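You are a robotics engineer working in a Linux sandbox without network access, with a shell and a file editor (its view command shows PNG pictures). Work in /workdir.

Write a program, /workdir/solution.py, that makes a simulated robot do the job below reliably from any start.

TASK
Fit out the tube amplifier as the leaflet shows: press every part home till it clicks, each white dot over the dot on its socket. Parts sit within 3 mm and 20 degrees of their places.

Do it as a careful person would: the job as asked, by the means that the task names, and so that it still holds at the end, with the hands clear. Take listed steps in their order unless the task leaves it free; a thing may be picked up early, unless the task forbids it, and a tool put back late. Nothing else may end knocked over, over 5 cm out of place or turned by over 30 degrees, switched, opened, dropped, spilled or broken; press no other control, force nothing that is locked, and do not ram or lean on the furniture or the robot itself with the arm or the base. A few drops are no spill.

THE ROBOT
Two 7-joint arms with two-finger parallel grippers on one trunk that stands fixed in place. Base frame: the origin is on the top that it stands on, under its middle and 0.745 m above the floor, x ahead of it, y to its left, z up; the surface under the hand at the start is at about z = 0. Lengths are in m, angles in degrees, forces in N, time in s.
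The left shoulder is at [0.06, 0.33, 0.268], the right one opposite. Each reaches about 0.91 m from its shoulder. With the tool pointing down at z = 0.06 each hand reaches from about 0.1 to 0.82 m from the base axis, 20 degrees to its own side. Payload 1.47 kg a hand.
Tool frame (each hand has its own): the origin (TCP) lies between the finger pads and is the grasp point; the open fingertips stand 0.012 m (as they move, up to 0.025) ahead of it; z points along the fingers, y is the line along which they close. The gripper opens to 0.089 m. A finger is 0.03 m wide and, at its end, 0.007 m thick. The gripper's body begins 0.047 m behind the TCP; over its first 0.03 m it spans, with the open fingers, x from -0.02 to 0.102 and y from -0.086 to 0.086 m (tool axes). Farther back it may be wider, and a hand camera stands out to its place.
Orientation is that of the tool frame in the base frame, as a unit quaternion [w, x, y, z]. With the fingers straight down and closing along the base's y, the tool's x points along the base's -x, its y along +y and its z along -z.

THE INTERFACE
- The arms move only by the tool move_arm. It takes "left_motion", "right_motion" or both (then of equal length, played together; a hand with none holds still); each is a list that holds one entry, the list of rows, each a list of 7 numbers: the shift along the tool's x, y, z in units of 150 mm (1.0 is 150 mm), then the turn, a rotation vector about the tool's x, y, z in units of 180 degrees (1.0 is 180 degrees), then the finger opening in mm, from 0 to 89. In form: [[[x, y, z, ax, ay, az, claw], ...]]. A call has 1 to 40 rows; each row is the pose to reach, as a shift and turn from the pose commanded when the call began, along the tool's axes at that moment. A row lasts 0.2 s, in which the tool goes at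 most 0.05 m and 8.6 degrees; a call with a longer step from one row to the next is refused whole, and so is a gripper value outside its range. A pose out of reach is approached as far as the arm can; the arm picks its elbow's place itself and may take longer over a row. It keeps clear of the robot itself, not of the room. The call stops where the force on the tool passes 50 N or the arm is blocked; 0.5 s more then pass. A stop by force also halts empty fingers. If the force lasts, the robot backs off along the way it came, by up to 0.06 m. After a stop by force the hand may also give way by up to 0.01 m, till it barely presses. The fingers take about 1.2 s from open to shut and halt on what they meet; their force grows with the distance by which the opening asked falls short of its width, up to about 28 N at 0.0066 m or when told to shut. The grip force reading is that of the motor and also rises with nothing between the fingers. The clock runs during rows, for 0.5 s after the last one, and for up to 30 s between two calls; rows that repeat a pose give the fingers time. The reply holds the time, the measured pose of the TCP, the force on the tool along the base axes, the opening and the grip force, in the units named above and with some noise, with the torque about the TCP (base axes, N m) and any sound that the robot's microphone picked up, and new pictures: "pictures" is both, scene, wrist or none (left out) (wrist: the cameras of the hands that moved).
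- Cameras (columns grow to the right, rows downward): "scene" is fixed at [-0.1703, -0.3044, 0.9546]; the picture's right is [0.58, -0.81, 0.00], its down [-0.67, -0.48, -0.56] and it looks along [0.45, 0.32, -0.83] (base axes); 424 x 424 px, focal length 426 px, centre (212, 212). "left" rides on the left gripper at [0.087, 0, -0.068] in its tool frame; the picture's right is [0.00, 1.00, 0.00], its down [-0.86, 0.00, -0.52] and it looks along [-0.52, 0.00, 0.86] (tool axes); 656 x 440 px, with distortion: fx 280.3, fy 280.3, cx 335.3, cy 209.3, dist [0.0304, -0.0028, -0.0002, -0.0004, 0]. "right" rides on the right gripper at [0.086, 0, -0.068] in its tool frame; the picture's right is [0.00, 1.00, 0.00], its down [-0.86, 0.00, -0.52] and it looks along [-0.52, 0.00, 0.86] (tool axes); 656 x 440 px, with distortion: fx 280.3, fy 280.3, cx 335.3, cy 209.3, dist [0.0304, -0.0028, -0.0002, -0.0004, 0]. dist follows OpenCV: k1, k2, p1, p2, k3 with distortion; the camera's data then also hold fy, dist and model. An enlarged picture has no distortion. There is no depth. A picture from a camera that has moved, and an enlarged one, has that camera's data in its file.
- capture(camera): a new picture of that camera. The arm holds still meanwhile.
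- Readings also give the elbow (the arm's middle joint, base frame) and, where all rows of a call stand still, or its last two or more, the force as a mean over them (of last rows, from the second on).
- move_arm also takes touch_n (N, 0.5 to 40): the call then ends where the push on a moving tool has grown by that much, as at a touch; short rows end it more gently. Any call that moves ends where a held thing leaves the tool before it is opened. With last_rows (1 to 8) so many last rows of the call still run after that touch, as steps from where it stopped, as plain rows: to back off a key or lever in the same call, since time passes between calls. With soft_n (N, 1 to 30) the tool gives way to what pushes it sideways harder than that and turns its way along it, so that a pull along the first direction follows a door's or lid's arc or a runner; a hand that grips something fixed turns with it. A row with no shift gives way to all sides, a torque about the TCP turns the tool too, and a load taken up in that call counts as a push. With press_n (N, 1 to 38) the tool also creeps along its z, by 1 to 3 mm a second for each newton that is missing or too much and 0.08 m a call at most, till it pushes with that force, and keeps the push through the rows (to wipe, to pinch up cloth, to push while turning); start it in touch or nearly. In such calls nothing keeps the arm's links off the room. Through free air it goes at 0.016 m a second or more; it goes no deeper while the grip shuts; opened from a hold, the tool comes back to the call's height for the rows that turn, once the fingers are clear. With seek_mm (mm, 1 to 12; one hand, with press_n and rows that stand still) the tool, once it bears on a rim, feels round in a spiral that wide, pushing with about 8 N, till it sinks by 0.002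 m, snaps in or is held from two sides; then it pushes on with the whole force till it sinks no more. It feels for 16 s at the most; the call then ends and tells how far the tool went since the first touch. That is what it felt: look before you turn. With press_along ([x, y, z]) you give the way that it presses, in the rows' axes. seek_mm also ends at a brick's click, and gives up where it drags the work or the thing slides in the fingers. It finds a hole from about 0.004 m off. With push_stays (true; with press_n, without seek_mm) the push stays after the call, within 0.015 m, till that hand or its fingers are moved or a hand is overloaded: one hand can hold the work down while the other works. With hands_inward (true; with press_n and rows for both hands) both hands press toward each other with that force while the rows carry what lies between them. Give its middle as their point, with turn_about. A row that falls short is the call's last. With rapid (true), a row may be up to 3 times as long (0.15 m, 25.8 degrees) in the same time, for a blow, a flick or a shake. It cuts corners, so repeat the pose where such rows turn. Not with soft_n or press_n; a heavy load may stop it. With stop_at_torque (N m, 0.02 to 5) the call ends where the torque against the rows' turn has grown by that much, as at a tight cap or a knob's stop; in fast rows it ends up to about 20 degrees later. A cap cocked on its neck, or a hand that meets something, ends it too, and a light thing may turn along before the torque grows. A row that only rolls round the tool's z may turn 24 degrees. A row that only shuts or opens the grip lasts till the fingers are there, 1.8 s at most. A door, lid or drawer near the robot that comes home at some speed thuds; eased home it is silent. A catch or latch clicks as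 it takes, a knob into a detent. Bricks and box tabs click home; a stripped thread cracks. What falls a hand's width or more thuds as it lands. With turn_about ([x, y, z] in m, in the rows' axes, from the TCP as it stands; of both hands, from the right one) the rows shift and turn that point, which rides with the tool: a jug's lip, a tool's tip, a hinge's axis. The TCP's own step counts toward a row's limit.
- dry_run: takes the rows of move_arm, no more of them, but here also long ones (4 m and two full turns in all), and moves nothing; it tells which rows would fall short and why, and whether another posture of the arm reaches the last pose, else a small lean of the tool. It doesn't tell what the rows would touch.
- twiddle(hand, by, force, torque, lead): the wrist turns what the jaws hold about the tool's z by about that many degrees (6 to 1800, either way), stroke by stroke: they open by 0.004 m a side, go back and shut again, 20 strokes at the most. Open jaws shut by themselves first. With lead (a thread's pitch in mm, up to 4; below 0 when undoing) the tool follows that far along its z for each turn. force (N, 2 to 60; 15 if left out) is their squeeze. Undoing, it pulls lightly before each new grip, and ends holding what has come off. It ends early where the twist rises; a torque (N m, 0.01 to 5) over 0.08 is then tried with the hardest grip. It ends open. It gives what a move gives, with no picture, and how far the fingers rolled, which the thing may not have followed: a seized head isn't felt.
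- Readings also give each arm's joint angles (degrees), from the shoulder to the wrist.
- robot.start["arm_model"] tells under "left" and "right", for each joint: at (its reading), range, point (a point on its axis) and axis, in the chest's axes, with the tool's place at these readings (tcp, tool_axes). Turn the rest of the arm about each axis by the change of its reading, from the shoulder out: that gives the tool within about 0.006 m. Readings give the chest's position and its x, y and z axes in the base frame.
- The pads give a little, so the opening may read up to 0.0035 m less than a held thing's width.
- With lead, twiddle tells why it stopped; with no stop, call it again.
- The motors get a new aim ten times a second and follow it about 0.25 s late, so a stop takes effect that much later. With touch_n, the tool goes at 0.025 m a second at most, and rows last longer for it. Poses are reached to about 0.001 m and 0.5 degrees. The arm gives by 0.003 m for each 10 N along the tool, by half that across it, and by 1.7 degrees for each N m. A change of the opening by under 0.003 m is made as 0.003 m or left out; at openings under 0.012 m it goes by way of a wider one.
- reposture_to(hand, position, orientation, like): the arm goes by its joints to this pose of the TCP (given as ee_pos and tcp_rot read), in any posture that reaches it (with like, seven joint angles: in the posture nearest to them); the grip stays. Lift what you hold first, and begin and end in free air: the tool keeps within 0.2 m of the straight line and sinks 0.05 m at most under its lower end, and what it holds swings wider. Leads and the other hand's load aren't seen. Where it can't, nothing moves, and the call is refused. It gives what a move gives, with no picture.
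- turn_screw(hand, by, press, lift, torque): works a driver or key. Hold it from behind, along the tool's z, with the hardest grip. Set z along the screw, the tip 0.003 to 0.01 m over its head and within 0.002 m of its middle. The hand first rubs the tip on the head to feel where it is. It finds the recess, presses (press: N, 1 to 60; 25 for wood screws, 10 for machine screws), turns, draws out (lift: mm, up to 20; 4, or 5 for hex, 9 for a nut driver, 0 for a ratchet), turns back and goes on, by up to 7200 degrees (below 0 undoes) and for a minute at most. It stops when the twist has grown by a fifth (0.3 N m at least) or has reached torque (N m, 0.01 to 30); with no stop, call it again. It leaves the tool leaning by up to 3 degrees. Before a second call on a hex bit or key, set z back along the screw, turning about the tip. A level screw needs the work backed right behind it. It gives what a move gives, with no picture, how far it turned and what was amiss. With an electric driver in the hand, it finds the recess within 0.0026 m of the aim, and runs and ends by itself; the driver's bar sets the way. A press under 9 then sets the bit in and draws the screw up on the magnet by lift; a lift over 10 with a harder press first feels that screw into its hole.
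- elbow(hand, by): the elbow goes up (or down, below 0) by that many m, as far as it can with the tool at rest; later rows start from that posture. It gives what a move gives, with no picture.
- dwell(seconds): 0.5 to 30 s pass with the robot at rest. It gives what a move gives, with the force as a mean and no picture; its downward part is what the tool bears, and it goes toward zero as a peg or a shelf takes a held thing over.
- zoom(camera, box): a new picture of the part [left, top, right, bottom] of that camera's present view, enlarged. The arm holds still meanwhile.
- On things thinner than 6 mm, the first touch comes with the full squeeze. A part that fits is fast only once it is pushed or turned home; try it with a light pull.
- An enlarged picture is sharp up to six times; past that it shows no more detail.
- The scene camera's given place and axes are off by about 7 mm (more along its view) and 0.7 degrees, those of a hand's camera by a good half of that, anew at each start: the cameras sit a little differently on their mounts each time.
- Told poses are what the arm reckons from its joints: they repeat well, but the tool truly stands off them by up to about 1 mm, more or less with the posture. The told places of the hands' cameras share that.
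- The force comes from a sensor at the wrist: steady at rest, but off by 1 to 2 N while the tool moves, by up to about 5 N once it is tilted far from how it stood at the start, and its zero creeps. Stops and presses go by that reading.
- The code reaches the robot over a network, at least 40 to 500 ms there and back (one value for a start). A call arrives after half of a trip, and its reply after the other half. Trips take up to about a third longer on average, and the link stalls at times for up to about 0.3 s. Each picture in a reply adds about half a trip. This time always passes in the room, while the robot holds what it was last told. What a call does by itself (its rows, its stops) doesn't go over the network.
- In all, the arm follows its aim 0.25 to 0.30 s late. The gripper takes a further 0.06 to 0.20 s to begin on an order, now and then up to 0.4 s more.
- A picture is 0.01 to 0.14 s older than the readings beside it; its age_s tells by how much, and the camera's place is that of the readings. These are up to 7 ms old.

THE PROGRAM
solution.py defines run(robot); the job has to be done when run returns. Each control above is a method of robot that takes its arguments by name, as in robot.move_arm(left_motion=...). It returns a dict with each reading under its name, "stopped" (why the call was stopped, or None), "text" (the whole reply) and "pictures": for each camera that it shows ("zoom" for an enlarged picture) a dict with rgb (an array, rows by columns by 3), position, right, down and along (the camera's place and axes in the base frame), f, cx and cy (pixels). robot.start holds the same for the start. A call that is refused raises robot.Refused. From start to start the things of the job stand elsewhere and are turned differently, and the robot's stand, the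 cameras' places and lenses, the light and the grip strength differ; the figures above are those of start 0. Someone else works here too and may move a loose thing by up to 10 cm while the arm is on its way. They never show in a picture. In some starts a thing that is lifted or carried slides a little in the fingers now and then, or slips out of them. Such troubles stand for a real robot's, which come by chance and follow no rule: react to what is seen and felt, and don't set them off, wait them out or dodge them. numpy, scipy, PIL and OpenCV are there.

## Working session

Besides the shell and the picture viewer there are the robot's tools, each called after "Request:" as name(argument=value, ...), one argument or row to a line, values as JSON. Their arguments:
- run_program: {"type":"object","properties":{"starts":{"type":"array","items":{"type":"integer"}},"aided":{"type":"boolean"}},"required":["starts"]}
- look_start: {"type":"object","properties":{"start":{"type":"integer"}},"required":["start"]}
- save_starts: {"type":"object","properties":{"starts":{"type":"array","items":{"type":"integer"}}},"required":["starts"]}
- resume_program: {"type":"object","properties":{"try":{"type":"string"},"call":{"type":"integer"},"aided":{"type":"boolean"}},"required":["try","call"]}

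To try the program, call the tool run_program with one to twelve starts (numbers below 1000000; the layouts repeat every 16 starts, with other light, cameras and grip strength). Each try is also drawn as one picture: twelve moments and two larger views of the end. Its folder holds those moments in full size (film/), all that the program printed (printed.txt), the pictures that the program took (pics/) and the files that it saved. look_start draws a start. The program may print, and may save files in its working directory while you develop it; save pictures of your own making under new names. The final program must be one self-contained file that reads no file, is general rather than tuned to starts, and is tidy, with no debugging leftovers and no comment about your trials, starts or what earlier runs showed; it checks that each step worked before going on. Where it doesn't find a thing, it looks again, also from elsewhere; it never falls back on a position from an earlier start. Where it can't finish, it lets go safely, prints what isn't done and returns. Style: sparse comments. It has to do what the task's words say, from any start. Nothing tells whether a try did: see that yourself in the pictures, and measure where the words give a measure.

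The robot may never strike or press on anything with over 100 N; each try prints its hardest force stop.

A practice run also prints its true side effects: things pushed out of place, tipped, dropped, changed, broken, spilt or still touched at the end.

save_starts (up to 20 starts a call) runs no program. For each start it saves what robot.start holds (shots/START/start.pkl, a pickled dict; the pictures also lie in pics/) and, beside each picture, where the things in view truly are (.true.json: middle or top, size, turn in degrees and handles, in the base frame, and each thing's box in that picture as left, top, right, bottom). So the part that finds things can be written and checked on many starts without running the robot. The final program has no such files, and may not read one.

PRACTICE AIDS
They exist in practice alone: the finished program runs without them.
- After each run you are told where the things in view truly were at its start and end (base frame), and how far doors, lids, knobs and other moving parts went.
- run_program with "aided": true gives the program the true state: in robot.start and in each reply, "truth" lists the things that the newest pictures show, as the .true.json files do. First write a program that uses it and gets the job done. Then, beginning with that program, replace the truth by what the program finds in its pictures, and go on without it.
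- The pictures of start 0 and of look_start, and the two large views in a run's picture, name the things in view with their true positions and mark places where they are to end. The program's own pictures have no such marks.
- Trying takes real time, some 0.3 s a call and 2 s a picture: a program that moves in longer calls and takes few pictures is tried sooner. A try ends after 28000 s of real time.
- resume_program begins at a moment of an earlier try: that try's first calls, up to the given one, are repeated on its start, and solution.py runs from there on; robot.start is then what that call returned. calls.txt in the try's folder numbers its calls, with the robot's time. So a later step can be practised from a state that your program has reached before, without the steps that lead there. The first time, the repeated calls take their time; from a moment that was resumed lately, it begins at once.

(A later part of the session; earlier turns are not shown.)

```bash
cd /workdir && cat src/g_job.py
```

```text
# ---------------------------------------------------------------- the job

class Job:
    def __init__(self, robot):
        self.hands = [Hand(robot, name) for name in ("left", "right")]
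        self.bench = Bench(self.hands)
        self.misses = []

    def other(self, hand):
        return self.hands[hand.side > 0]

    def obstacles(self, hand, without=None):
        other = self.other(hand)
        carried = [Thing(other.held.shapes, other.tool @ other.held.pose)] if other.held else []
        return [t for t in self.bench.things() if t is not without] + [gripper_at(other.tool, other.width)] + carried

    # ---- getting about

    def travel(self, hand, goal, opening=None):
        """Up, across and down to the goal, by the lowest way that is clear."""
        chain, clutter = hand.chain, Clutter(self.obstacles(hand))
        points, final = body(max(hand.width, opening or 0), hand.held), chain.solve(goal)
        for detour, height in itertools.product((0, 0.32, 0.42), (0.17, 0.22, 0.29)):
            up, over = (pose.shifted(Z * max(0, height - pose.apply(points)[:, 2].min())) for pose in (hand.aim, goal))
            postures = [chain.follow(q, [pose]) for q, pose in ((hand.q, up), (final, over))]
            if max(map(chain.strain, postures)) == np.inf:
                continue
            stops = [over]
            if detour:
                halfway = chain.forward(np.mean(postures, 0))[0]
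                stops.insert(0, Pose(np.array([detour, (up.p + over.p)[1] / 2, max(up.p[2], over.p[2])]), halfway.R))
                postures.insert(1, chain.converge(np.mean(postures, 0), stops[0]))
                if chain.strain(postures[1]) == np.inf:
                    continue
            way = [chain.forward(q)[0] for a, b in zip(postures, postures[1:]) for q in np.linspace(a, b, 20)]
            if clutter.clearance(points, way, 0.03) < max(0.004, 0.7 * clutter.clearance(points, [up, over], 0.03)):
                continue
            if up.gap(hand.aim)[0] > 0.003:
                hand.go(up)
                self.check_hold(hand)
            if all(hand.swing_to(stop, posture) for stop, posture in zip(stops, postures[1:])):
                self.check_hold(hand)
                if over.gap(goal)[0] > 0 or opening not in (None, hand.asked):
                    hand.go(goal, opening)
                return self.check_hold(hand)
        raise Setback(f"the {hand.name} hand has no clear way to its goal")

    def park(self, hand):
        spot = np.array([0.28, 0.54 * hand.side, 0.31])
        if np.linalg.norm(hand.tool.p - spot) > 0.01:
            poses = [Pose(spot, pointing_down(hand.side * yaw)) for yaw in range(-90, 181, 45)]
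            self.travel(hand, min(poses, key=hand.effort))

    def back_off(self):
        for hand in self.hands:
            if hand.tool.p[2] < 0.2:
                hand.feel(hand.aim.advanced(-0.03), 15, 0.005)

    # ---- looking

    def survey(self):
        """Look over the whole table with both hands, and true up their cameras on what is seen."""
        views = []
        for hand in self.hands:
            self.park(self.other(hand))
            for x, y, side in ((0.30, 0.64, 60), (0.50, 0.58, 20), (0.50, 0.36, 0), (0.44, 0.14, 0), (0.36, -0.04, -45),
                               (0.25, 0.0, -90), (0.25, 0.18, -80), (0.28, 0.38, -30), (0.22, 0.54, 60)):
                eye = np.array([x, y * hand.side, 0.35]) + np.random.uniform(-0.015, 0.015, 3)
                with contextlib.suppress(Setback):
                    self.travel(hand, hand.camera_at(eye, eye - Z, side * hand.side), None if hand.held else OPEN)
                    views.append(hand.capture())
        self.bench.fixtures = find_fixtures(views)
        self.true_up(self.bench.fixtures, views, (16, 10, 6, 4))
        self.bench.loose = self.bench.parts_in(views)
        self.true_up(self.bench.fixtures + self.bench.loose, views, (5, 3, 3))

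    def true_up(self, things, views, reaches):
        trims = fit(things, views, reaches, slack=(0.006, 0.012))
        for hand in self.hands:
            hand.trim = hand.trim @ trims.get(hand.name, Pose())

    def look(self, hand, part, bearing=None):
        """A picture of the part from the handiest side that is free; given a bearing, from well aside of that."""
        clutter, target, options = Clutter(self.obstacles(hand, part)), part.middle, []
        for way, side in itertools.product(range(0, 360, 30), (0, 45, -45, 90, -90)):
            eye = target * [1, 1, 0] + 0.09 * level(way) + Z * max(0.245, target[2] + 0.21)
            cost = abs(side) / 150 + abs(abs(part.pose.axis @ level(way)) - 0.7) / 2
            options.append((cost + (0 if bearing is None else abs(abs(wrap(way - bearing)) - 100) / 40),
                            (way, eye, hand.camera_at(eye, target, way + side))))

        def surcharge(option):
            _, eye, pose = option
            sights = np.linspace([target, *part.ends], eye, 30)[2:15]
            hidden = np.mean(clutter.distances(sights.reshape(-1, 3), 0.005).reshape(-1, 3).min(0) < 0.002)
            cost = 2 * hidden + tightness(clutter.clearance(body(OPEN), [pose], 0.04) - 0.015, 0.025)
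            return cost + hand.effort(pose) if cost < np.inf else cost

        choice = cheapest(options, surcharge)[1]
        if not choice:
            raise Setback(f"the {hand.name} hand cannot look at the {part.kind.name}")
        self.travel(hand, choice[2], OPEN)
        return hand.capture(), choice[0]

    def recheck_fixtures(self, views):
        fit(self.bench.fixtures, views, (7, 4, 3))
        if any(thing.support < 0.4 and thing.seen > 120 for thing in self.bench.fixtures[:3]):
            raise Moved("the chassis or a board is not where it was")

    # ---- taking up and laying down

    def fetch(self, kind):
        """Take up the handiest loose part of that kind."""
        def missed(point, radius):
            return sum(np.linalg.norm(tool.p - point) < radius for _, tool in self.misses)

        parts = [part for part in self.bench.loose if part.kind is kind]
        if not parts:
            raise Moved(f"no loose {kind.name} is in sight")
        others = self.bench.things()
        part = min(parts, key=lambda p: best_grip(p, [t for t in others if t is not p])[0] + 4 * missed(p.middle, 0.07))
        hand = self.hands[int(part.middle[1] < self.bench.chassis.pose.p[1] / 2)]
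        if missed(part.middle, 0.07) % 3 == 2 and abs(part.middle[1]) < 0.3:
            hand = self.other(hand)
        self.misses.append((hand, Pose(part.middle)))
        self.park(self.other(hand))
        first, bearing = self.look(hand, part)
        views = [first, self.look(hand, part, bearing)[0]]
        self.recheck_fixtures(views)
        self.bench.update(views, part.middle)
        there = [p for p in self.bench.loose if p.kind is kind and np.linalg.norm(p.middle - part.middle) < 0.04]
        if not there:
            raise Setback(f"the {kind.name} is not where it was")
        self.take(hand, min(there, key=lambda p: np.linalg.norm(p.middle - part.middle)), views)
        self.misses = [miss for miss in self.misses if np.linalg.norm(miss[1].p - part.middle) > 0.07]

    def take(self, hand, part, views):
        def reach(poses):
            failed = sum(np.exp(-(tool.gap(poses[0])[0] / 0.008) ** 2 - (tool.gap(poses[0])[1] / 12) ** 2)
                         for _, tool in self.misses)
            return 3 * failed + hand.effort(poses[-1], poses[0])

        grip = best_grip(part, self.obstacles(hand, part), reach)[1]
        if not grip:
            raise Setback(f"there is no room to grip the {part.kind.name}")
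        before = part.pose
        self.misses.append((hand, before @ grip.tool))
        self.travel(hand, (before @ grip.tool).advanced(-0.055), grip.opening)
        last, check = hand.capture(), Thing(part.shapes, before)
        fit([check], [last], (8, 4))
        if check.support < 0.5 or np.linalg.norm(last.project(check.middle) - last.project(part.middle)) > 7:
            raise Setback(f"the {part.kind.name} has moved")
        fit([part], views + [last], (4, 3))
        goal = (part.pose if part.kind.waists else before.shifted(part.middle - before.apply(Z * part.kind.length / 2))) @ grip.tool
        if not hand.feel(goal.advanced(-0.008), 5, 0.005) and hand.feel(goal, 4):
            hand.move(hand.aim.advanced(-0.001))
        if hand.tool.gap(goal)[0] > 0.0045:
            raise Setback(f"the fingers met something beside the {part.kind.name}")
        self.shut(hand, grip, part.kind, part.pose)
        self.bench.loose.remove(part)
        hand.feel(hand.aim.shifted(Z * 0.022), 15, 0.005)
        self.check_hold(hand)

    def shut(self, hand, grip, kind, where):
        """Shut the fingers on a part; they centre it between them."""
        hand.jaws(0)
        if abs(hand.width + 0.0005 - grip.width) > 0.0045:
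            hand.jaws(grip.opening)
            raise Setback(f"the fingers did not close on the {kind.name} as they should")
        held = hand.tool.inverse() @ where
        if abs(held.axis[1]) < 0.5:
            held = Pose(held.p * [1, 0, 1], rodrigues(swing(held.axis, held.axis * [1, 0, 1])) @ held.R)
        hand.held, hand.grip, hand.sight = Thing([kind], held), replace(grip, width=hand.width), None

    def check_hold(self, hand):
        if hand.held and hand.width < 0.5 * hand.grip.width:
            name, hand.held = hand.held.kind.name, None
            raise Moved(f"the {name} slipped out of the fingers")

    def set_down(self, hand):
        """Put what the hand holds on a free spot: level if it is long, else as upright as the fingers allow."""
        held, points, floor = hand.held, body(hand.width, hand.held), self.bench.floors()
        wanted = 90 if held.kind.waists and hand.grip.use != CROWN else 0
        lean = min((turn(Y, a) for a in range(-40, 41, 2)),
                   key=lambda R: abs(angle(DOWN @ R @ held.pose.axis, Z) - wanted) + 0.1 * angle(R[2], Z))
        patch = np.array(list(itertools.product(np.linspace(-1, 1, 9), np.linspace(-1, 1, 7), [0])))
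        patch *= [0.006 + held.kind.length / 2, 0.022 + held.kind.radius, 0] if wanted else [0.03, 0.03, 0]
        self.park(self.other(hand))
        clutter, options = Clutter(self.obstacles(hand)), []
        for yaw in range(0, 360, 45):
            R = pointing_down(yaw) @ lean
            offset = np.r_[(R @ held.middle)[:2], (points @ R[2]).min()]
            cost = hand.aim.gap(Pose(hand.aim.p, R))[1] / 600
            options += [(cost + 3 * np.hypot(x - hand.aim.p[0], y - hand.aim.p[1]), (np.array([x, y, 0]), R, offset))
                        for x in np.arange(0.24, 0.5, 0.02) for y in np.arange(-0.5, 0.6, 0.02)]

        def goal_for(spot, R, offset):
            height = floor(spot + patch @ turn(Z, heading(R @ held.pose.axis)).T)
            return None if height is None else Pose(spot + Z * height - offset, R)

        def surcharge(option):
            goal = goal_for(*option)
            if not goal or clutter.clearance(body(hand.width + 0.016), [goal.shifted(Z * 0.008)]) < 0.005:
                return np.inf
            return hand.effort(goal)

        choice = cheapest(options, surcharge)[1]
        if not choice:
            raise Setback(f"there is no free spot for the {held.kind.name}")
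        goal = goal_for(*choice)
        self.travel(hand, goal.shifted(Z * 0.025))
        if not hand.feel(goal.shifted(Z * 0.008), 4, 0.005):
            hand.feel(goal.shifted(-Z * 0.003), 2.5, 0.0015)
        self.bench.loose.append(Thing(held.shapes, hand.tool @ held.pose))
        self.let_go(hand, 0.016, Z * 0.04)

    def let_go(self, hand, play, away):
        hand.jaws(hand.width + play)
        hand.held = None
        hand.move(hand.aim.shifted(away), stride=0.015)

    # ---- between the hands

    def meeting_places(self, hand):
        """Part poses in the air, top toward the other hand and +x toward this one, with their costs."""
        for x, y, turned, tilt in itertools.product((0.32, 0.38), (0.06, 0.0), (0, 20, -20), (45, 35, 55)):
            toward = level(90 * hand.side + turned)
            cos, sin = level(tilt)[:2]
            yield (abs(turned) / 80 + abs(tilt - 45) / 50 + 2 * (x - 0.32) + 2 * (0.06 - y),
                   Pose(np.array([x, y * hand.side, 0.235]), frame(cos * Z - sin * toward, toward)))

    def pass_over(self, giver):
        """The other hand takes the part by its crown."""
        taker, held = self.other(giver), giver.held
        held.pose = held.pose.rolled(heading(-held.pose.R[2]))
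        giving, clutter = held.pose.inverse(), Clutter(self.bench.things())
        options = [(cost + more, (grip, place)) for (cost, grip), (more, place)
                   in itertools.product(crown_beside(held.kind, giving, giver.width), self.meeting_places(giver))]

        def surcharge(option):
            grip, place = option
            poses = place @ giving, (place @ grip.tool).advanced(-0.07), place @ grip.tool
            return (tightness(clutter.clearance(body(0.05), poses, 0.03) - 0.015, 0.015)
                    + giver.effort(poses[0]) + taker.effort(*poses[1:]))

        choice = cheapest(options, surcharge)[1]
        if not choice:
            return self.set_down(giver)
        grip, place = choice
        goal = place @ grip.tool
        self.park(taker)
        self.travel(giver, place @ giving)
        self.travel(taker, goal.advanced(-0.07), grip.opening)
        self.confirm(giver, [hand.capture().within(giver.tool) for hand in self.hands])
        if not taker.move(goal.advanced(-0.04)) or taker.feel(goal, 6, 0.005):
            taker.go(goal.advanced(-0.07))
            raise Setback(f"the {taker.name} hand touched the {held.kind.name} too soon")
        self.shut(taker, grip, held.kind, place)
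        self.let_go(giver, 0.02, place.R[:, 0] * 0.07)
        return self.inspect(taker, place)

    def confirm(self, hand, views):
        """Check that a part still sits in the fingers as it was taken."""
        seen = Thing(hand.held.shapes, hand.held.pose)
        fit([seen], views, (16, 10, 6, 4))
        settle(seen, views)
        if seen.support > 0.5 and np.linalg.norm(seen.ends - hand.held.ends, axis=1).max() > 0.005:
            hand.held = seen
            raise Setback(f"the {seen.kind.name} sits askew in the fingers")

    def inspect(self, hand, place=None):
        """Roll the part before the other camera, to learn just how it sits in the fingers and where its dot is."""
        viewer, held = self.other(hand), hand.held
        watching = Pose(np.array([0.085, 0, 0.022]), frame(-X, -Z))
        if place is None:
            options = [(cost, (place, place.rolled(roll) @ held.pose.inverse()))
                       for cost, place in self.meeting_places(viewer) for roll in range(0, 360, 90)]
            choice = cheapest(options, lambda option: hand.effort(option[1]) + viewer.effort(option[0] @ watching))[1]
            if not choice:
                raise Setback(f"the {held.kind.name} cannot be shown to the other hand")
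            place = choice[0]
            self.park(viewer)
            self.travel(hand, choice[1])
        self.travel(viewer, place @ watching, OPEN)
        wrist, views = np.degrees(hand.q[6]), []
        rolls = np.linspace(-145, 145, 6) if held.kind.dot else np.clip(wrist, -80, 80) + np.array([-80, 0, 80])
        for roll in rolls[::1 if wrist < 0 else -1]:
            hand.roll_to(roll)
            self.check_hold(hand)
            views.append(viewer.capture().within(hand.tool))
        self.measure(hand, views)

    def measure(self, hand, views):
        held = hand.held
        fit([held], views, (14, 8, 5, 3, 3), slack=(0.002, 0.004))
        if held.support < 0.5:
            raise Setback(f"the {held.kind.name} does not show clearly in the fingers")
        if held.kind.dot:
            bearing, clarity = find_dot(held, views)
            if clarity < 15:
                raise Setback(f"the dot of the {held.kind.name} does not show")
            held.pose = held.pose.rolled(bearing)
        hand.sight = self.foot_in(hand, hand.capture())

    def foot_in(self, hand, view):
        """Where the hand's own camera sees the foot of what it holds."""
        seen, view = Thing(hand.held.shapes, hand.held.pose), view.within(hand.tool)
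        fit([seen], [view], (8, 5, 3))
        return view.project(seen.pose.p)

    # ---- pressing home

    def press_home(self, hand):
        kind, held = hand.held.kind, hand.held
        self.park(self.other(hand))
        clutter = Clutter(self.obstacles(hand))

        def goal_for(seat, yaw):
            return self.bench.home(seat).rolled(yaw) @ held.pose.inverse()

        def surcharge(option):
            goal = goal_for(*option)
            way = [goal.shifted(Z * up) for up in np.arange(0.002, 0.1, 0.012)]
            cost = tightness(clutter.clearance(body(hand.width + 0.008), way), 0.006)
            return cost + hand.effort(goal, way[-1]) if cost < np.inf else cost

        yaws = {yaw: abs(yaw) / 8 for yaw in (0, 4, -4, 8, -8)} if kind.dot else dict.fromkeys(range(0, 360, 15), 0)
        choice = cheapest([(cost + seat.tries, (seat, yaw)) for yaw, cost in yaws.items()
                           for seat in self.bench.seats if seat.kind is kind and not seat.done], surcharge)[1]
        if not choice:
            return self.set_down(hand)
        choice[0].tries += 1
        self.travel(hand, goal_for(*choice).shifted(Z * (kind.rim - kind.home + 0.025)))
        self.hover_check(hand, hand.capture())
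        return self.push(hand, choice[0], goal_for(*choice))

    def hover_check(self, hand, view):
        fit([self.bench.chassis], [view], (10, 6, 3, 3))
        if self.bench.chassis.support < 0.4:
            raise Moved("the chassis is not where it was")
        if np.linalg.norm(self.foot_in(hand, view) - hand.sight) > 3:
            hand.sight = None
            raise Setback(f"the {hand.held.kind.name} has slid in the fingers")

    def push(self, hand, seat, goal):
        pass

    def thumb(self, hand, seat, R):
        """Press on the top of a part that stands in its place, with the shut fingertips."""
        top = Pose(self.bench.home(seat).apply(Z * (seat.kind.length + fingertip(0))), R)
        hand.go(top.shifted(Z * 0.02), 0)
        hand.feel(top.shifted(-Z * 0.025), 40)
        hand.move(top.shifted(Z * 0.03))

    # ---- the whole

    def step(self, kind):
        hand = next((hand for hand in self.hands if hand.held), None)
        if not hand:
            self.fetch(kind)
        elif hand.grip.use == SHIFT:
            self.set_down(hand)
        elif hand.grip.use == WAIST:
            self.pass_over(hand)
        elif hand.sight is None:
            self.inspect(hand)
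        else:
            self.press_home(hand)
```

```bash
cd /workdir && cat exp/harness.py exp/m2.py exp/common.py vw.py
```

```text
import pickle, time, os, traceback
np.set_printoptions(precision=1,suppress=True,linewidth=170)
START=int(os.getcwd().split('start')[-1].split('_')[0]) if 'start' in os.getcwd() else 0
NAMES=['rectifier','power','capacitor','radio','shield','knob','jewel']
def labels(k):
    out=[]
    for l in pickle.load(open(f'/workdir/tmp/lab{k}.pkl','rb')):
        kind=KINDS[l['kind']]; ax=np.sin(np.radians(l['tilt']))*level(l['az'])+np.cos(np.radians(l['tilt']))*Z
        out.append(Thing([kind],along(np.array(l['c'])-ax*kind.length/2,ax)))
    return out
class Spy:
    def __init__(s,robot): s.r=robot; s.start=robot.start; s.Refused=robot.Refused; s.n=0; s.truth=robot.start.get('truth',[]); s.t=0; s.job=None
    def __getattr__(s,name):
        def call(**k):
            try: r=getattr(s.r,name)(**k)
            except s.Refused as e: log('   REFUSED',name,str(e)[:200],k.get('position'),np.round(k.get('like',0)),[np.degrees(h.q).round() for h in s.job.hands]); raise
            if name=='reposture_to':
                q=np.array(r[k['hand']+'_joint angles']); h=s.job.hands[k['hand']=='right']
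                print(s.n,k['hand'],'dq',np.abs(q-np.degrees(h.q)).max().round(),'t',round(r['time_s']-s.t,1),'dev',np.abs(q-k['like']).max().round(),'q',q.round(),'elbow z',r[k['hand']+'_elbow'][2],'err',(np.array(r[k['hand']+'_ee_pos'])-k['position'])*1000,file=MOVES,flush=True)
            s.n+=1; s.t=r.get('time_s',s.t); s.truth=r.get('truth',s.truth)
            h=re.search('heard:.*',r['text'])
            if h: log('   ',h.group(0))
            if r.get('stopped') and 'as much as was asked' not in r['stopped']: log('   STOPPED',r['stopped'][:200])
            return r
        return call
SPY=None; MOVES=open('moves.txt','w'); LOG=open('log.txt','w'); PICS=open('views.pkl','wb')
def log(*a): print(f'[{SPY.n} {SPY.t:.0f}s]',*a,file=LOG,flush=True)
def true_of(kind,point):
    c=[t for t in SPY.truth if NAMES[kind.label-8] in t['name']]
    return min(c,key=lambda t:np.linalg.norm(point-t['centre'])) if c else None
def versus(tag,kind,pose):
    m=pose.apply(Z*kind.length/2); t=true_of(kind,m)
    if t: log('   ',tag,'true-est',(t['centre']-m)*1000,'tilt',t['tilt'],round(angle(pose.axis,Z)),'yaw',t['yaw'],round(wrap(heading(pose.R[:,0])+90)))
    return t
def tup(P): return (P.p.copy(),P.R.copy())
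_view=Hand.capture
def view(self):
    v=_view(self); J=SPY.job; import inspect as I
    stack=[f.function for f in I.stack(0)]
    v.rec=dict(jpg=cv2.imencode('.jpg',v.rgb,[1,96,cv2.IMWRITE_JPEG_SAMPLING_FACTOR,cv2.IMWRITE_JPEG_SAMPLING_FACTOR_444])[1],hand=v.hand,f=v.f,centre=v.centre,size=v.size,opening=self.width,
        told=tup(v.told),tool=tup(v.tool),pose=tup(v.pose),stack=stack,n=SPY.n,truth=SPY.truth,hands=[(tup(h.tool),h.width,h.held and (h.held.kind.label,tup(h.held.pose))) for h in J.hands],
        fixtures=[([CHASSIS,TUBE_BOARD,SMALL_BOARD,LEAFLET].index(t.shapes),tup(t.pose)) for t in J.bench.fixtures],loose=[(t.kind.label,tup(t.pose)) for t in J.bench.loose],done=[s.done for s in J.bench.seats])
    pickle.dump(v.rec,PICS); PICS.flush(); return v
Hand.capture=view
def traced(name):
    f=getattr(Job,name)
    def g(self,*a,**k):
        log(name,*[x.name if isinstance(x,(Hand,Kind)) else (x.kind.name,x.at) if isinstance(x,Seat) else (x.middle*1000).round() if isinstance(x,Thing) else '' for x in a]); return f(self,*a,**k)
    setattr(Job,name,g)
for n in ('survey','fetch','take','set_down','pass_over','inspect','press_home'): traced(n)
_shut=Job.shut
def shut(self,hand,grip,kind,where):
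    log('    grip',grip.use,f'cost {grip.cost:.1f} lean {angle(hand.tool.axis,-Z):.0f} w {grip.width*1000:.1f} open {grip.opening*1000:.0f} F',hand.force); versus('before',kind,where)
    try: _shut(self,hand,grip,kind,where)
    finally: log(f'    width {hand.width*1000:.1f} force',hand.force)
Job.shut=shut
SEEN=set()
class Dev(Job):
    def oracle(self,hand,tag):
        held=hand.held; P=hand.tool@held.pose; t=versus(tag,held.kind,P)
        if t:
            off=t['centre']-P.apply(Z*held.kind.length/2); e=t['tilt']-angle(P.axis,Z)
            if abs(e)>2.5:
                c=held.middle; best=min(np.arange(-40,41,1.),key=lambda a:abs(angle(hand.tool.R@turn(Y,a)@held.pose.axis,Z)-t['tilt'])+.02*abs(a))
                log('    SLID tilt',e,best); held.nudge(np.r_[0,0,0,0,np.radians(best),0])
            if 0.002<np.linalg.norm(off)<.03: log('    SLID',off*1000); held.pose=held.pose.shifted(hand.tool.R.T@off); return True
    def confirm(self,hand,views):
        seen=Thing(hand.held.shapes,hand.held.pose); fit([seen],views,(16,10,6,4)); log('    confirm',(seen.ends-hand.held.ends).ravel()*1000,round(seen.support,2),round(sense(seen,views),2))
        c=hand.held.middle
        if self.oracle(hand,'pred') and np.linalg.norm(c-hand.held.middle)>.004: raise Setback('askew')
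    def measure(self,hand,views):
        held=hand.held; seen=Thing(held.shapes,held.pose); fit([seen],views,(14,8,5,3,3),slack=(.002,.004))
        log('    measure',(seen.ends-held.ends).ravel()*1000,round(seen.support,2),seen.matched); self.oracle(hand,'pred')
        if held.kind.dot:
            b,c=find_dot(held,views); log('    dot',round(b),round(c)); held.pose=held.pose.rolled(b)
        hand.sight=0; hand.capture()
    def hover_check(self,hand,view):
        c=Thing(CHASSIS,self.bench.chassis.pose); fit([c],[view],(10,6,3,3)); log('    chassis',(c.pose.p-self.bench.chassis.pose.p)*1000,round(c.support,2),c.seen)
        t=[t for t in SPY.truth if t['name'].endswith('chassis')]
        if t and np.linalg.norm(t[0]['centre'][:2]-self.bench.chassis.pose.p[:2])>.004: raise Moved('chassis')
    def recheck_fixtures(self,views):
        c=[Thing(t.shapes,t.pose) for t in self.bench.fixtures]; fit(c,views,(7,4,3)); log('    fixtures',[(round(a.support,2),int(a.seen),round(1000*a.pose.gap(b.pose)[0],1)) for a,b in zip(c,self.bench.fixtures)])
    def push(self,hand,seat,goal):
        kind=seat.kind; P=hand.tool@hand.held.pose; t=versus('hover',kind,P); off=(t['centre']-P.apply(Z*kind.length/2)) if t else np.zeros(3)
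        if 0.0012<np.linalg.norm(off)<.012: goal=goal.shifted(-off)
        if kind.dot and t:
            e=wrap(t['yaw']-heading(self.bench.chassis.pose.R[:,0]))
            if abs(e)>12: log('    DOT WRONG',e); hand.held.pose=hand.held.pose.rolled(e); raise Setback('dot')
        lift=Z*(kind.rim-kind.home+.003); hand.go(goal.shifted(lift)); bias=hand.aim.p-hand.tool.p; log('    seat',seat.at,'bias',bias*1000,'tool x',round(heading(goal.R[:,0])),'chassis',round(heading(self.bench.chassis.pose.R[:,0])))
        foot=lambda:(hand.tool.p[2]-goal.p[2]+kind.home)*1000
        g=goal.shifted(bias); F0,T0=hand.force,hand.torque; best=np.zeros(3); free=[]
        if kind not in SEEN or kind is CAPACITOR:
            SEEN.add(kind); out=[]
            for d in [(0,0),(1.3,0),(2.6,0),(0,2.6),(0,1.3),(-1.3,0),(-2.6,0),(0,-2.6),(0,-1.3)]:
                v=np.array([*d,0])/1000; hand.move(g.shifted(v+lift)); met=hand.feel(g.shifted(v+Z*.0035),4,.003 if kind is SHIELD else .0015)
                out.append(f'{d} z {foot():.1f} F {hand.force-F0} T {(hand.torque-T0)*1000}'); 
                if not met: free.append(v)
                hand.move(g.shifted(v+lift),stride=.01)
            log('    probe\n        '+'\n        '.join(out))
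            if free: best=np.mean(free,0)
        for v in [best]+[.0018*level(a) for a in range(0,360,60)]:
            hand.move(g.shifted(v+lift)); met=hand.feel(g.shifted(v+Z*.004),6,.003 if kind is SHIELD else .0015); log('    enter',v*1000,met,f'{foot():.1f}',hand.force-F0,(hand.torque-T0)*1000)
            if not met or foot()<1000*kind.home+6: break
            hand.move(g.shifted(v+lift),stride=.01)
        hand.snapped=False; out=[]
        if kind in (CAPACITOR,SHIELD,KNOB,JEWEL) and START%2:
            for k in range(30):
                hand.move(hand.aim.shifted(-Z*.0015)); out.append(f'{foot():.1f}:{hand.force[2]-F0[2]:.0f}/{np.hypot(*(hand.force-F0)[:2]):.0f}')
                if hand.snapped or hand.force[2]-F0[2]>26: break
            hand.move(hand.aim.shifted(Z*(hand.tool.p[2]-hand.aim.p[2]+bias[2])))
        else: hand.feel(g.shifted(v-Z*.02),24); out.append(f'{foot():.1f} {hand.force-F0}')
        log('    push',hand.snapped,' '.join(out))
        self.let_go(hand,.008,Z*(kind.length-kind.reach+.02))
        if not hand.snapped or (kind is POWER and START%4==0 and seat.at[0]>.1):
            was=hand.snapped; hand.capture(); versus('unsnapped',kind,self.bench.home(seat))
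            top=Pose(self.bench.home(seat).apply(Z*(kind.length+fingertip(0))),goal.R); hand.go(top.shifted(Z*.02),0); hand.feel(top.shifted(-Z*.025),40)
            log('    thumb',was,hand.snapped,(hand.tool.p-top.p)*1000,hand.force); hand.move(top.shifted(Z*.03))
        hand.capture(); versus('home',kind,self.bench.home(seat)); seat.done=True
def run(robot):
    global SPY
    SPY=Spy(robot); J=SPY.job=Dev(SPY); stale=True
    try:
        for kind in KINDS:
            fails=0
            while any(s.kind is kind and not s.done for s in J.bench.seats):
                try:
                    if stale:
                        J.survey(); stale=False; log('found',len(J.bench.loose),'lacking',J.bench.lacking(),[round(t.support,2) for t in J.bench.fixtures])
                    J.step(kind)
                except Setback as s:
                    log('SETBACK',s); fails+=1; stale=isinstance(s,Moved); J.back_off()
                    if fails>6:
                        log('GIVE UP',kind.name)
                        for h in J.hands:
                            if h.held:
                                try: J.set_down(h)
                                except Setback: h.jaws(OPEN); h.held=None
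                        break
    except Exception: log(traceback.format_exc())
    print('cpu',time.process_time(),'t',SPY.t,sum(s.done for s in J.bench.seats))
import pickle, time, re
np.set_printoptions(precision=4,suppress=True,linewidth=170)
PICS=[]
def keep(v,tag=''):
    PICS.append(v.__dict__|{'told':(v.told.p,v.told.R),'pose':None,'tool':(v.tool.p,v.tool.R),'tag':tag,'cache':{}})
def say(h,tag):
    r=h.reply
    extra=[l for l in r['text'].split('\n') if not re.match(r'(left|right)[_ ]|chest|time_s|truth|stopped',l)]
    print(f"{tag}: t={r['time_s']:.0f} p={h.tool.p} F={h.force} w={h.width*1000:.1f} g={r[h.name+'_grip_force']} stop={(r['stopped'] or '')[:22]}",' | '.join(extra)[:300])
def things(h,name):
    for t in h.reply.get('truth',[]):
        if name in t['name']: print('   ',t['name'],t['centre'],t['yaw'],t['tilt'])
def labels(k):
    out=[]
    for l in pickle.load(open(f'/workdir/tmp/lab{k}.pkl','rb')):
        kind=KINDS[l['kind']]; ax=np.sin(np.radians(l['tilt']))*level(l['az'])+np.cos(np.radians(l['tilt']))*Z
        out.append((kind,along(np.array(l['true'])-ax*kind.length/2,ax)))
    return out
def resumed(robot,start,asked):
    s=pickle.load(open(f'/workdir/shots/{start}/start.pkl','rb'))
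    class Fake: start=s
    L,R=Hand(Fake,'left'),Hand(Fake,'right')
    for h,a in zip((L,R),asked): h.robot=robot; h.read(robot.start); h.aim=h.tool; h.asked=a
    ch=[t for t in s['truth'] if t['name'].endswith('chassis')][0] if 'truth' in s else [t for t in pickle.load(open('/workdir/tmp/truth.pkl','rb'))[start%16] if t['name'].endswith('chassis')][0]
    return L,R,Pose(np.array([*ch['centre'][:2],0]),turn(Z,ch['yaw']))
import pickle,cv2,numpy as np
def views(d):
    f=open(d+'/views.pkl','rb'); V=[]
    while True:
        try: V.append(pickle.load(f))
        except Exception: return V
def rgb(v): return cv2.imdecode(v['jpg'],1)
```

View /workdir/tmp/m.png

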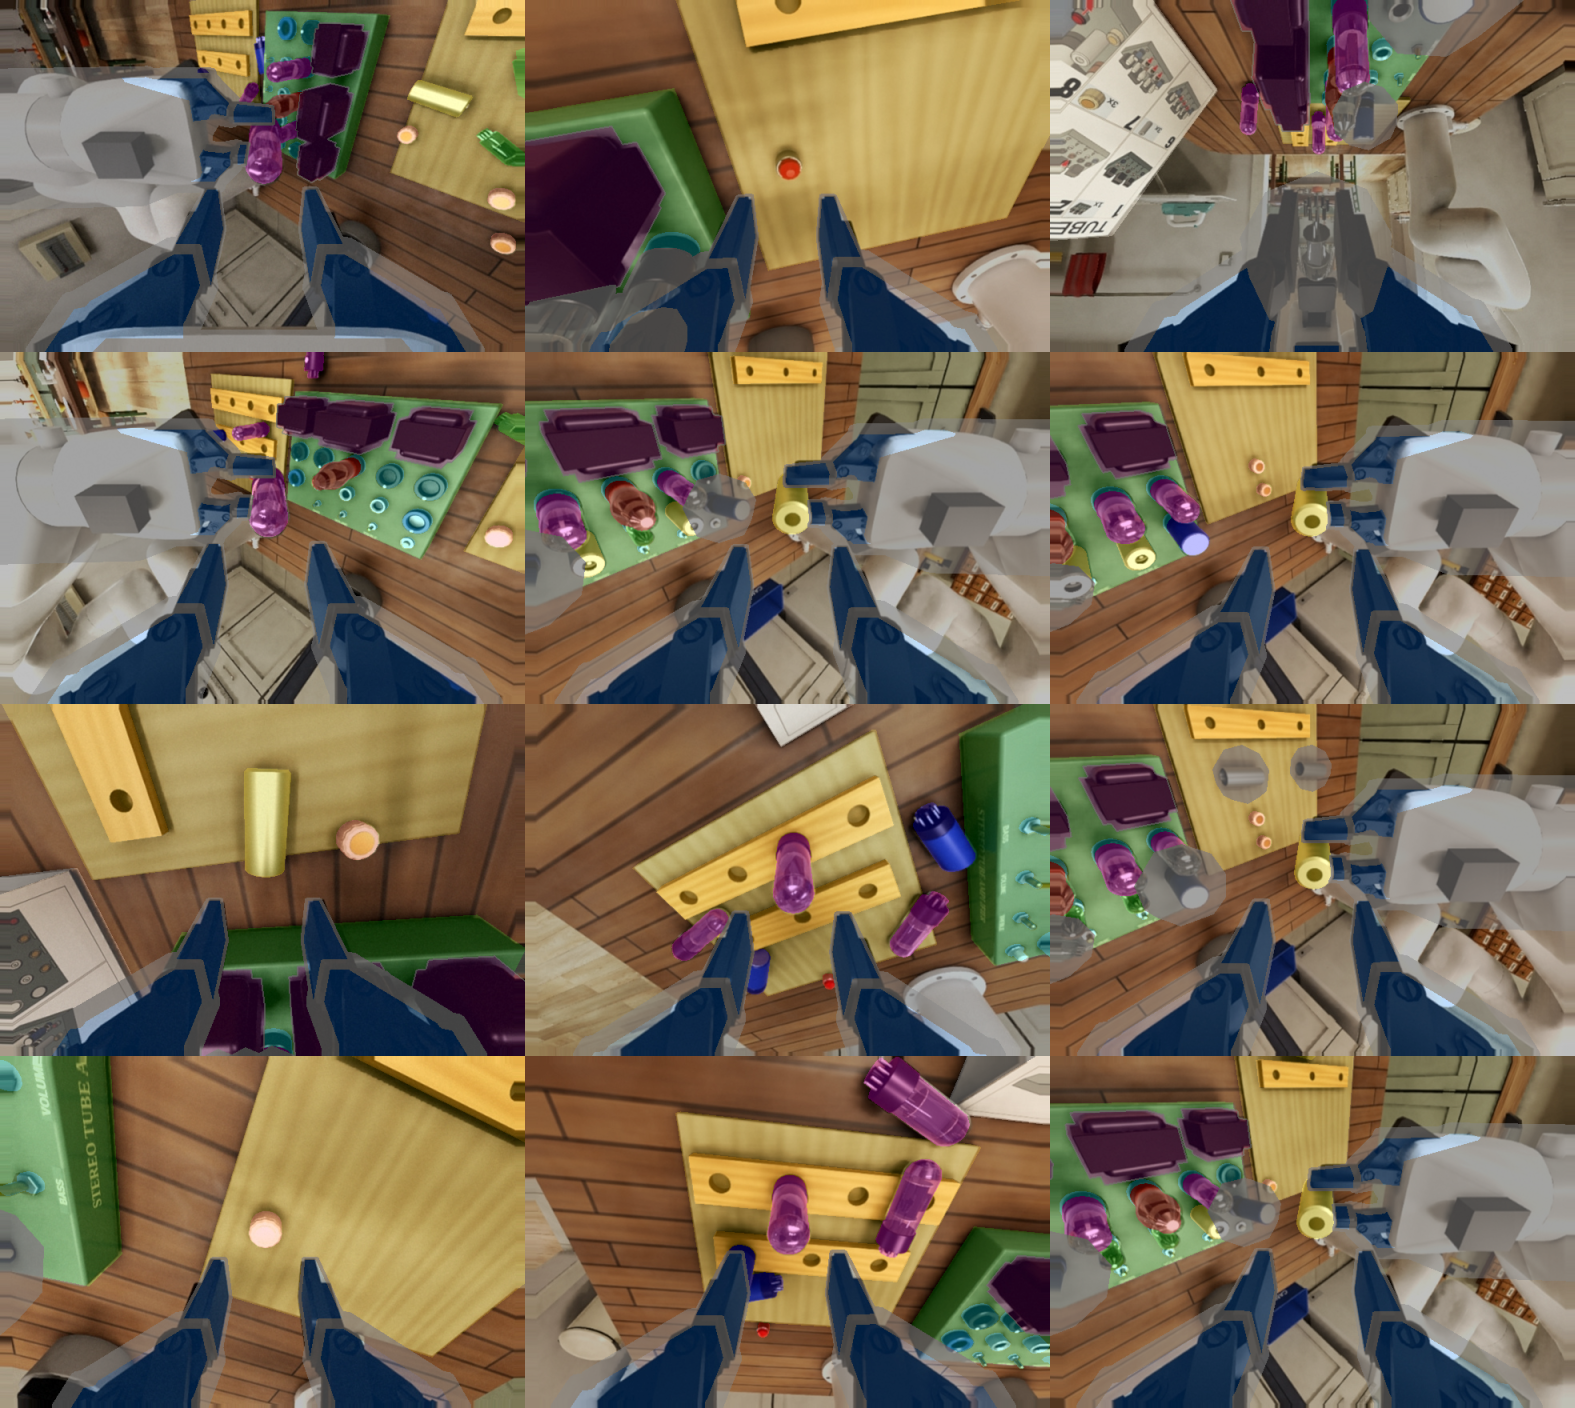

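```bash
cd /workdir && export OMP_NUM_THREADS=1 && (setsid nohup nice -n 10 python3 train.py net5 tmp/net4.npy 60000 0.004 "[('a*',1),('b*',1)]" > tmp/net5.log 2>&1 &) ; sleep 45; cat tmp/net5.log; free -m; grep -n "capacitor" runs/020_start48/log.txt | head -20; sed -n 385,410p runs/020_start48/calls.txt | cut -c1-220
```

```text
bash: line 109: setsid: command not found
               total        used        free      shared  buff/cache   available
Mem:            3984         367        3420          13         430        3617
Swap:              0           0           0
161:[353 485s] fetch capacitor
200:[446 602s] fetch capacitor
246:[509 684s] GIVE UP capacitor
385 534.1 s reposture_to
386 534.2 s capture
387 536.2 s reposture_to
388 536.3 s capture
389 538.4 s reposture_to
390 538.4 s capture
391 540.5 s reposture_to
392 540.5 s capture
393 540.7 s capture
394 542.9 s reposture_to
395 546.0 s reposture_to
396 547.6 s move_arm
397 547.7 s capture
398 548.6 s move_arm
399 549.5 s move_arm
400 550.9 s move_arm
401 551.7 s move_arm
402 552.5 s move_arm
403 553.9 s move_arm
404 554.8 s move_arm
405 555.6 s move_arm
406 557.0 s move_arm
407 557.8 s move_arm
408 558.6 s move_arm
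409 560.0 s move_arm
410 560.8 s move_arm
```

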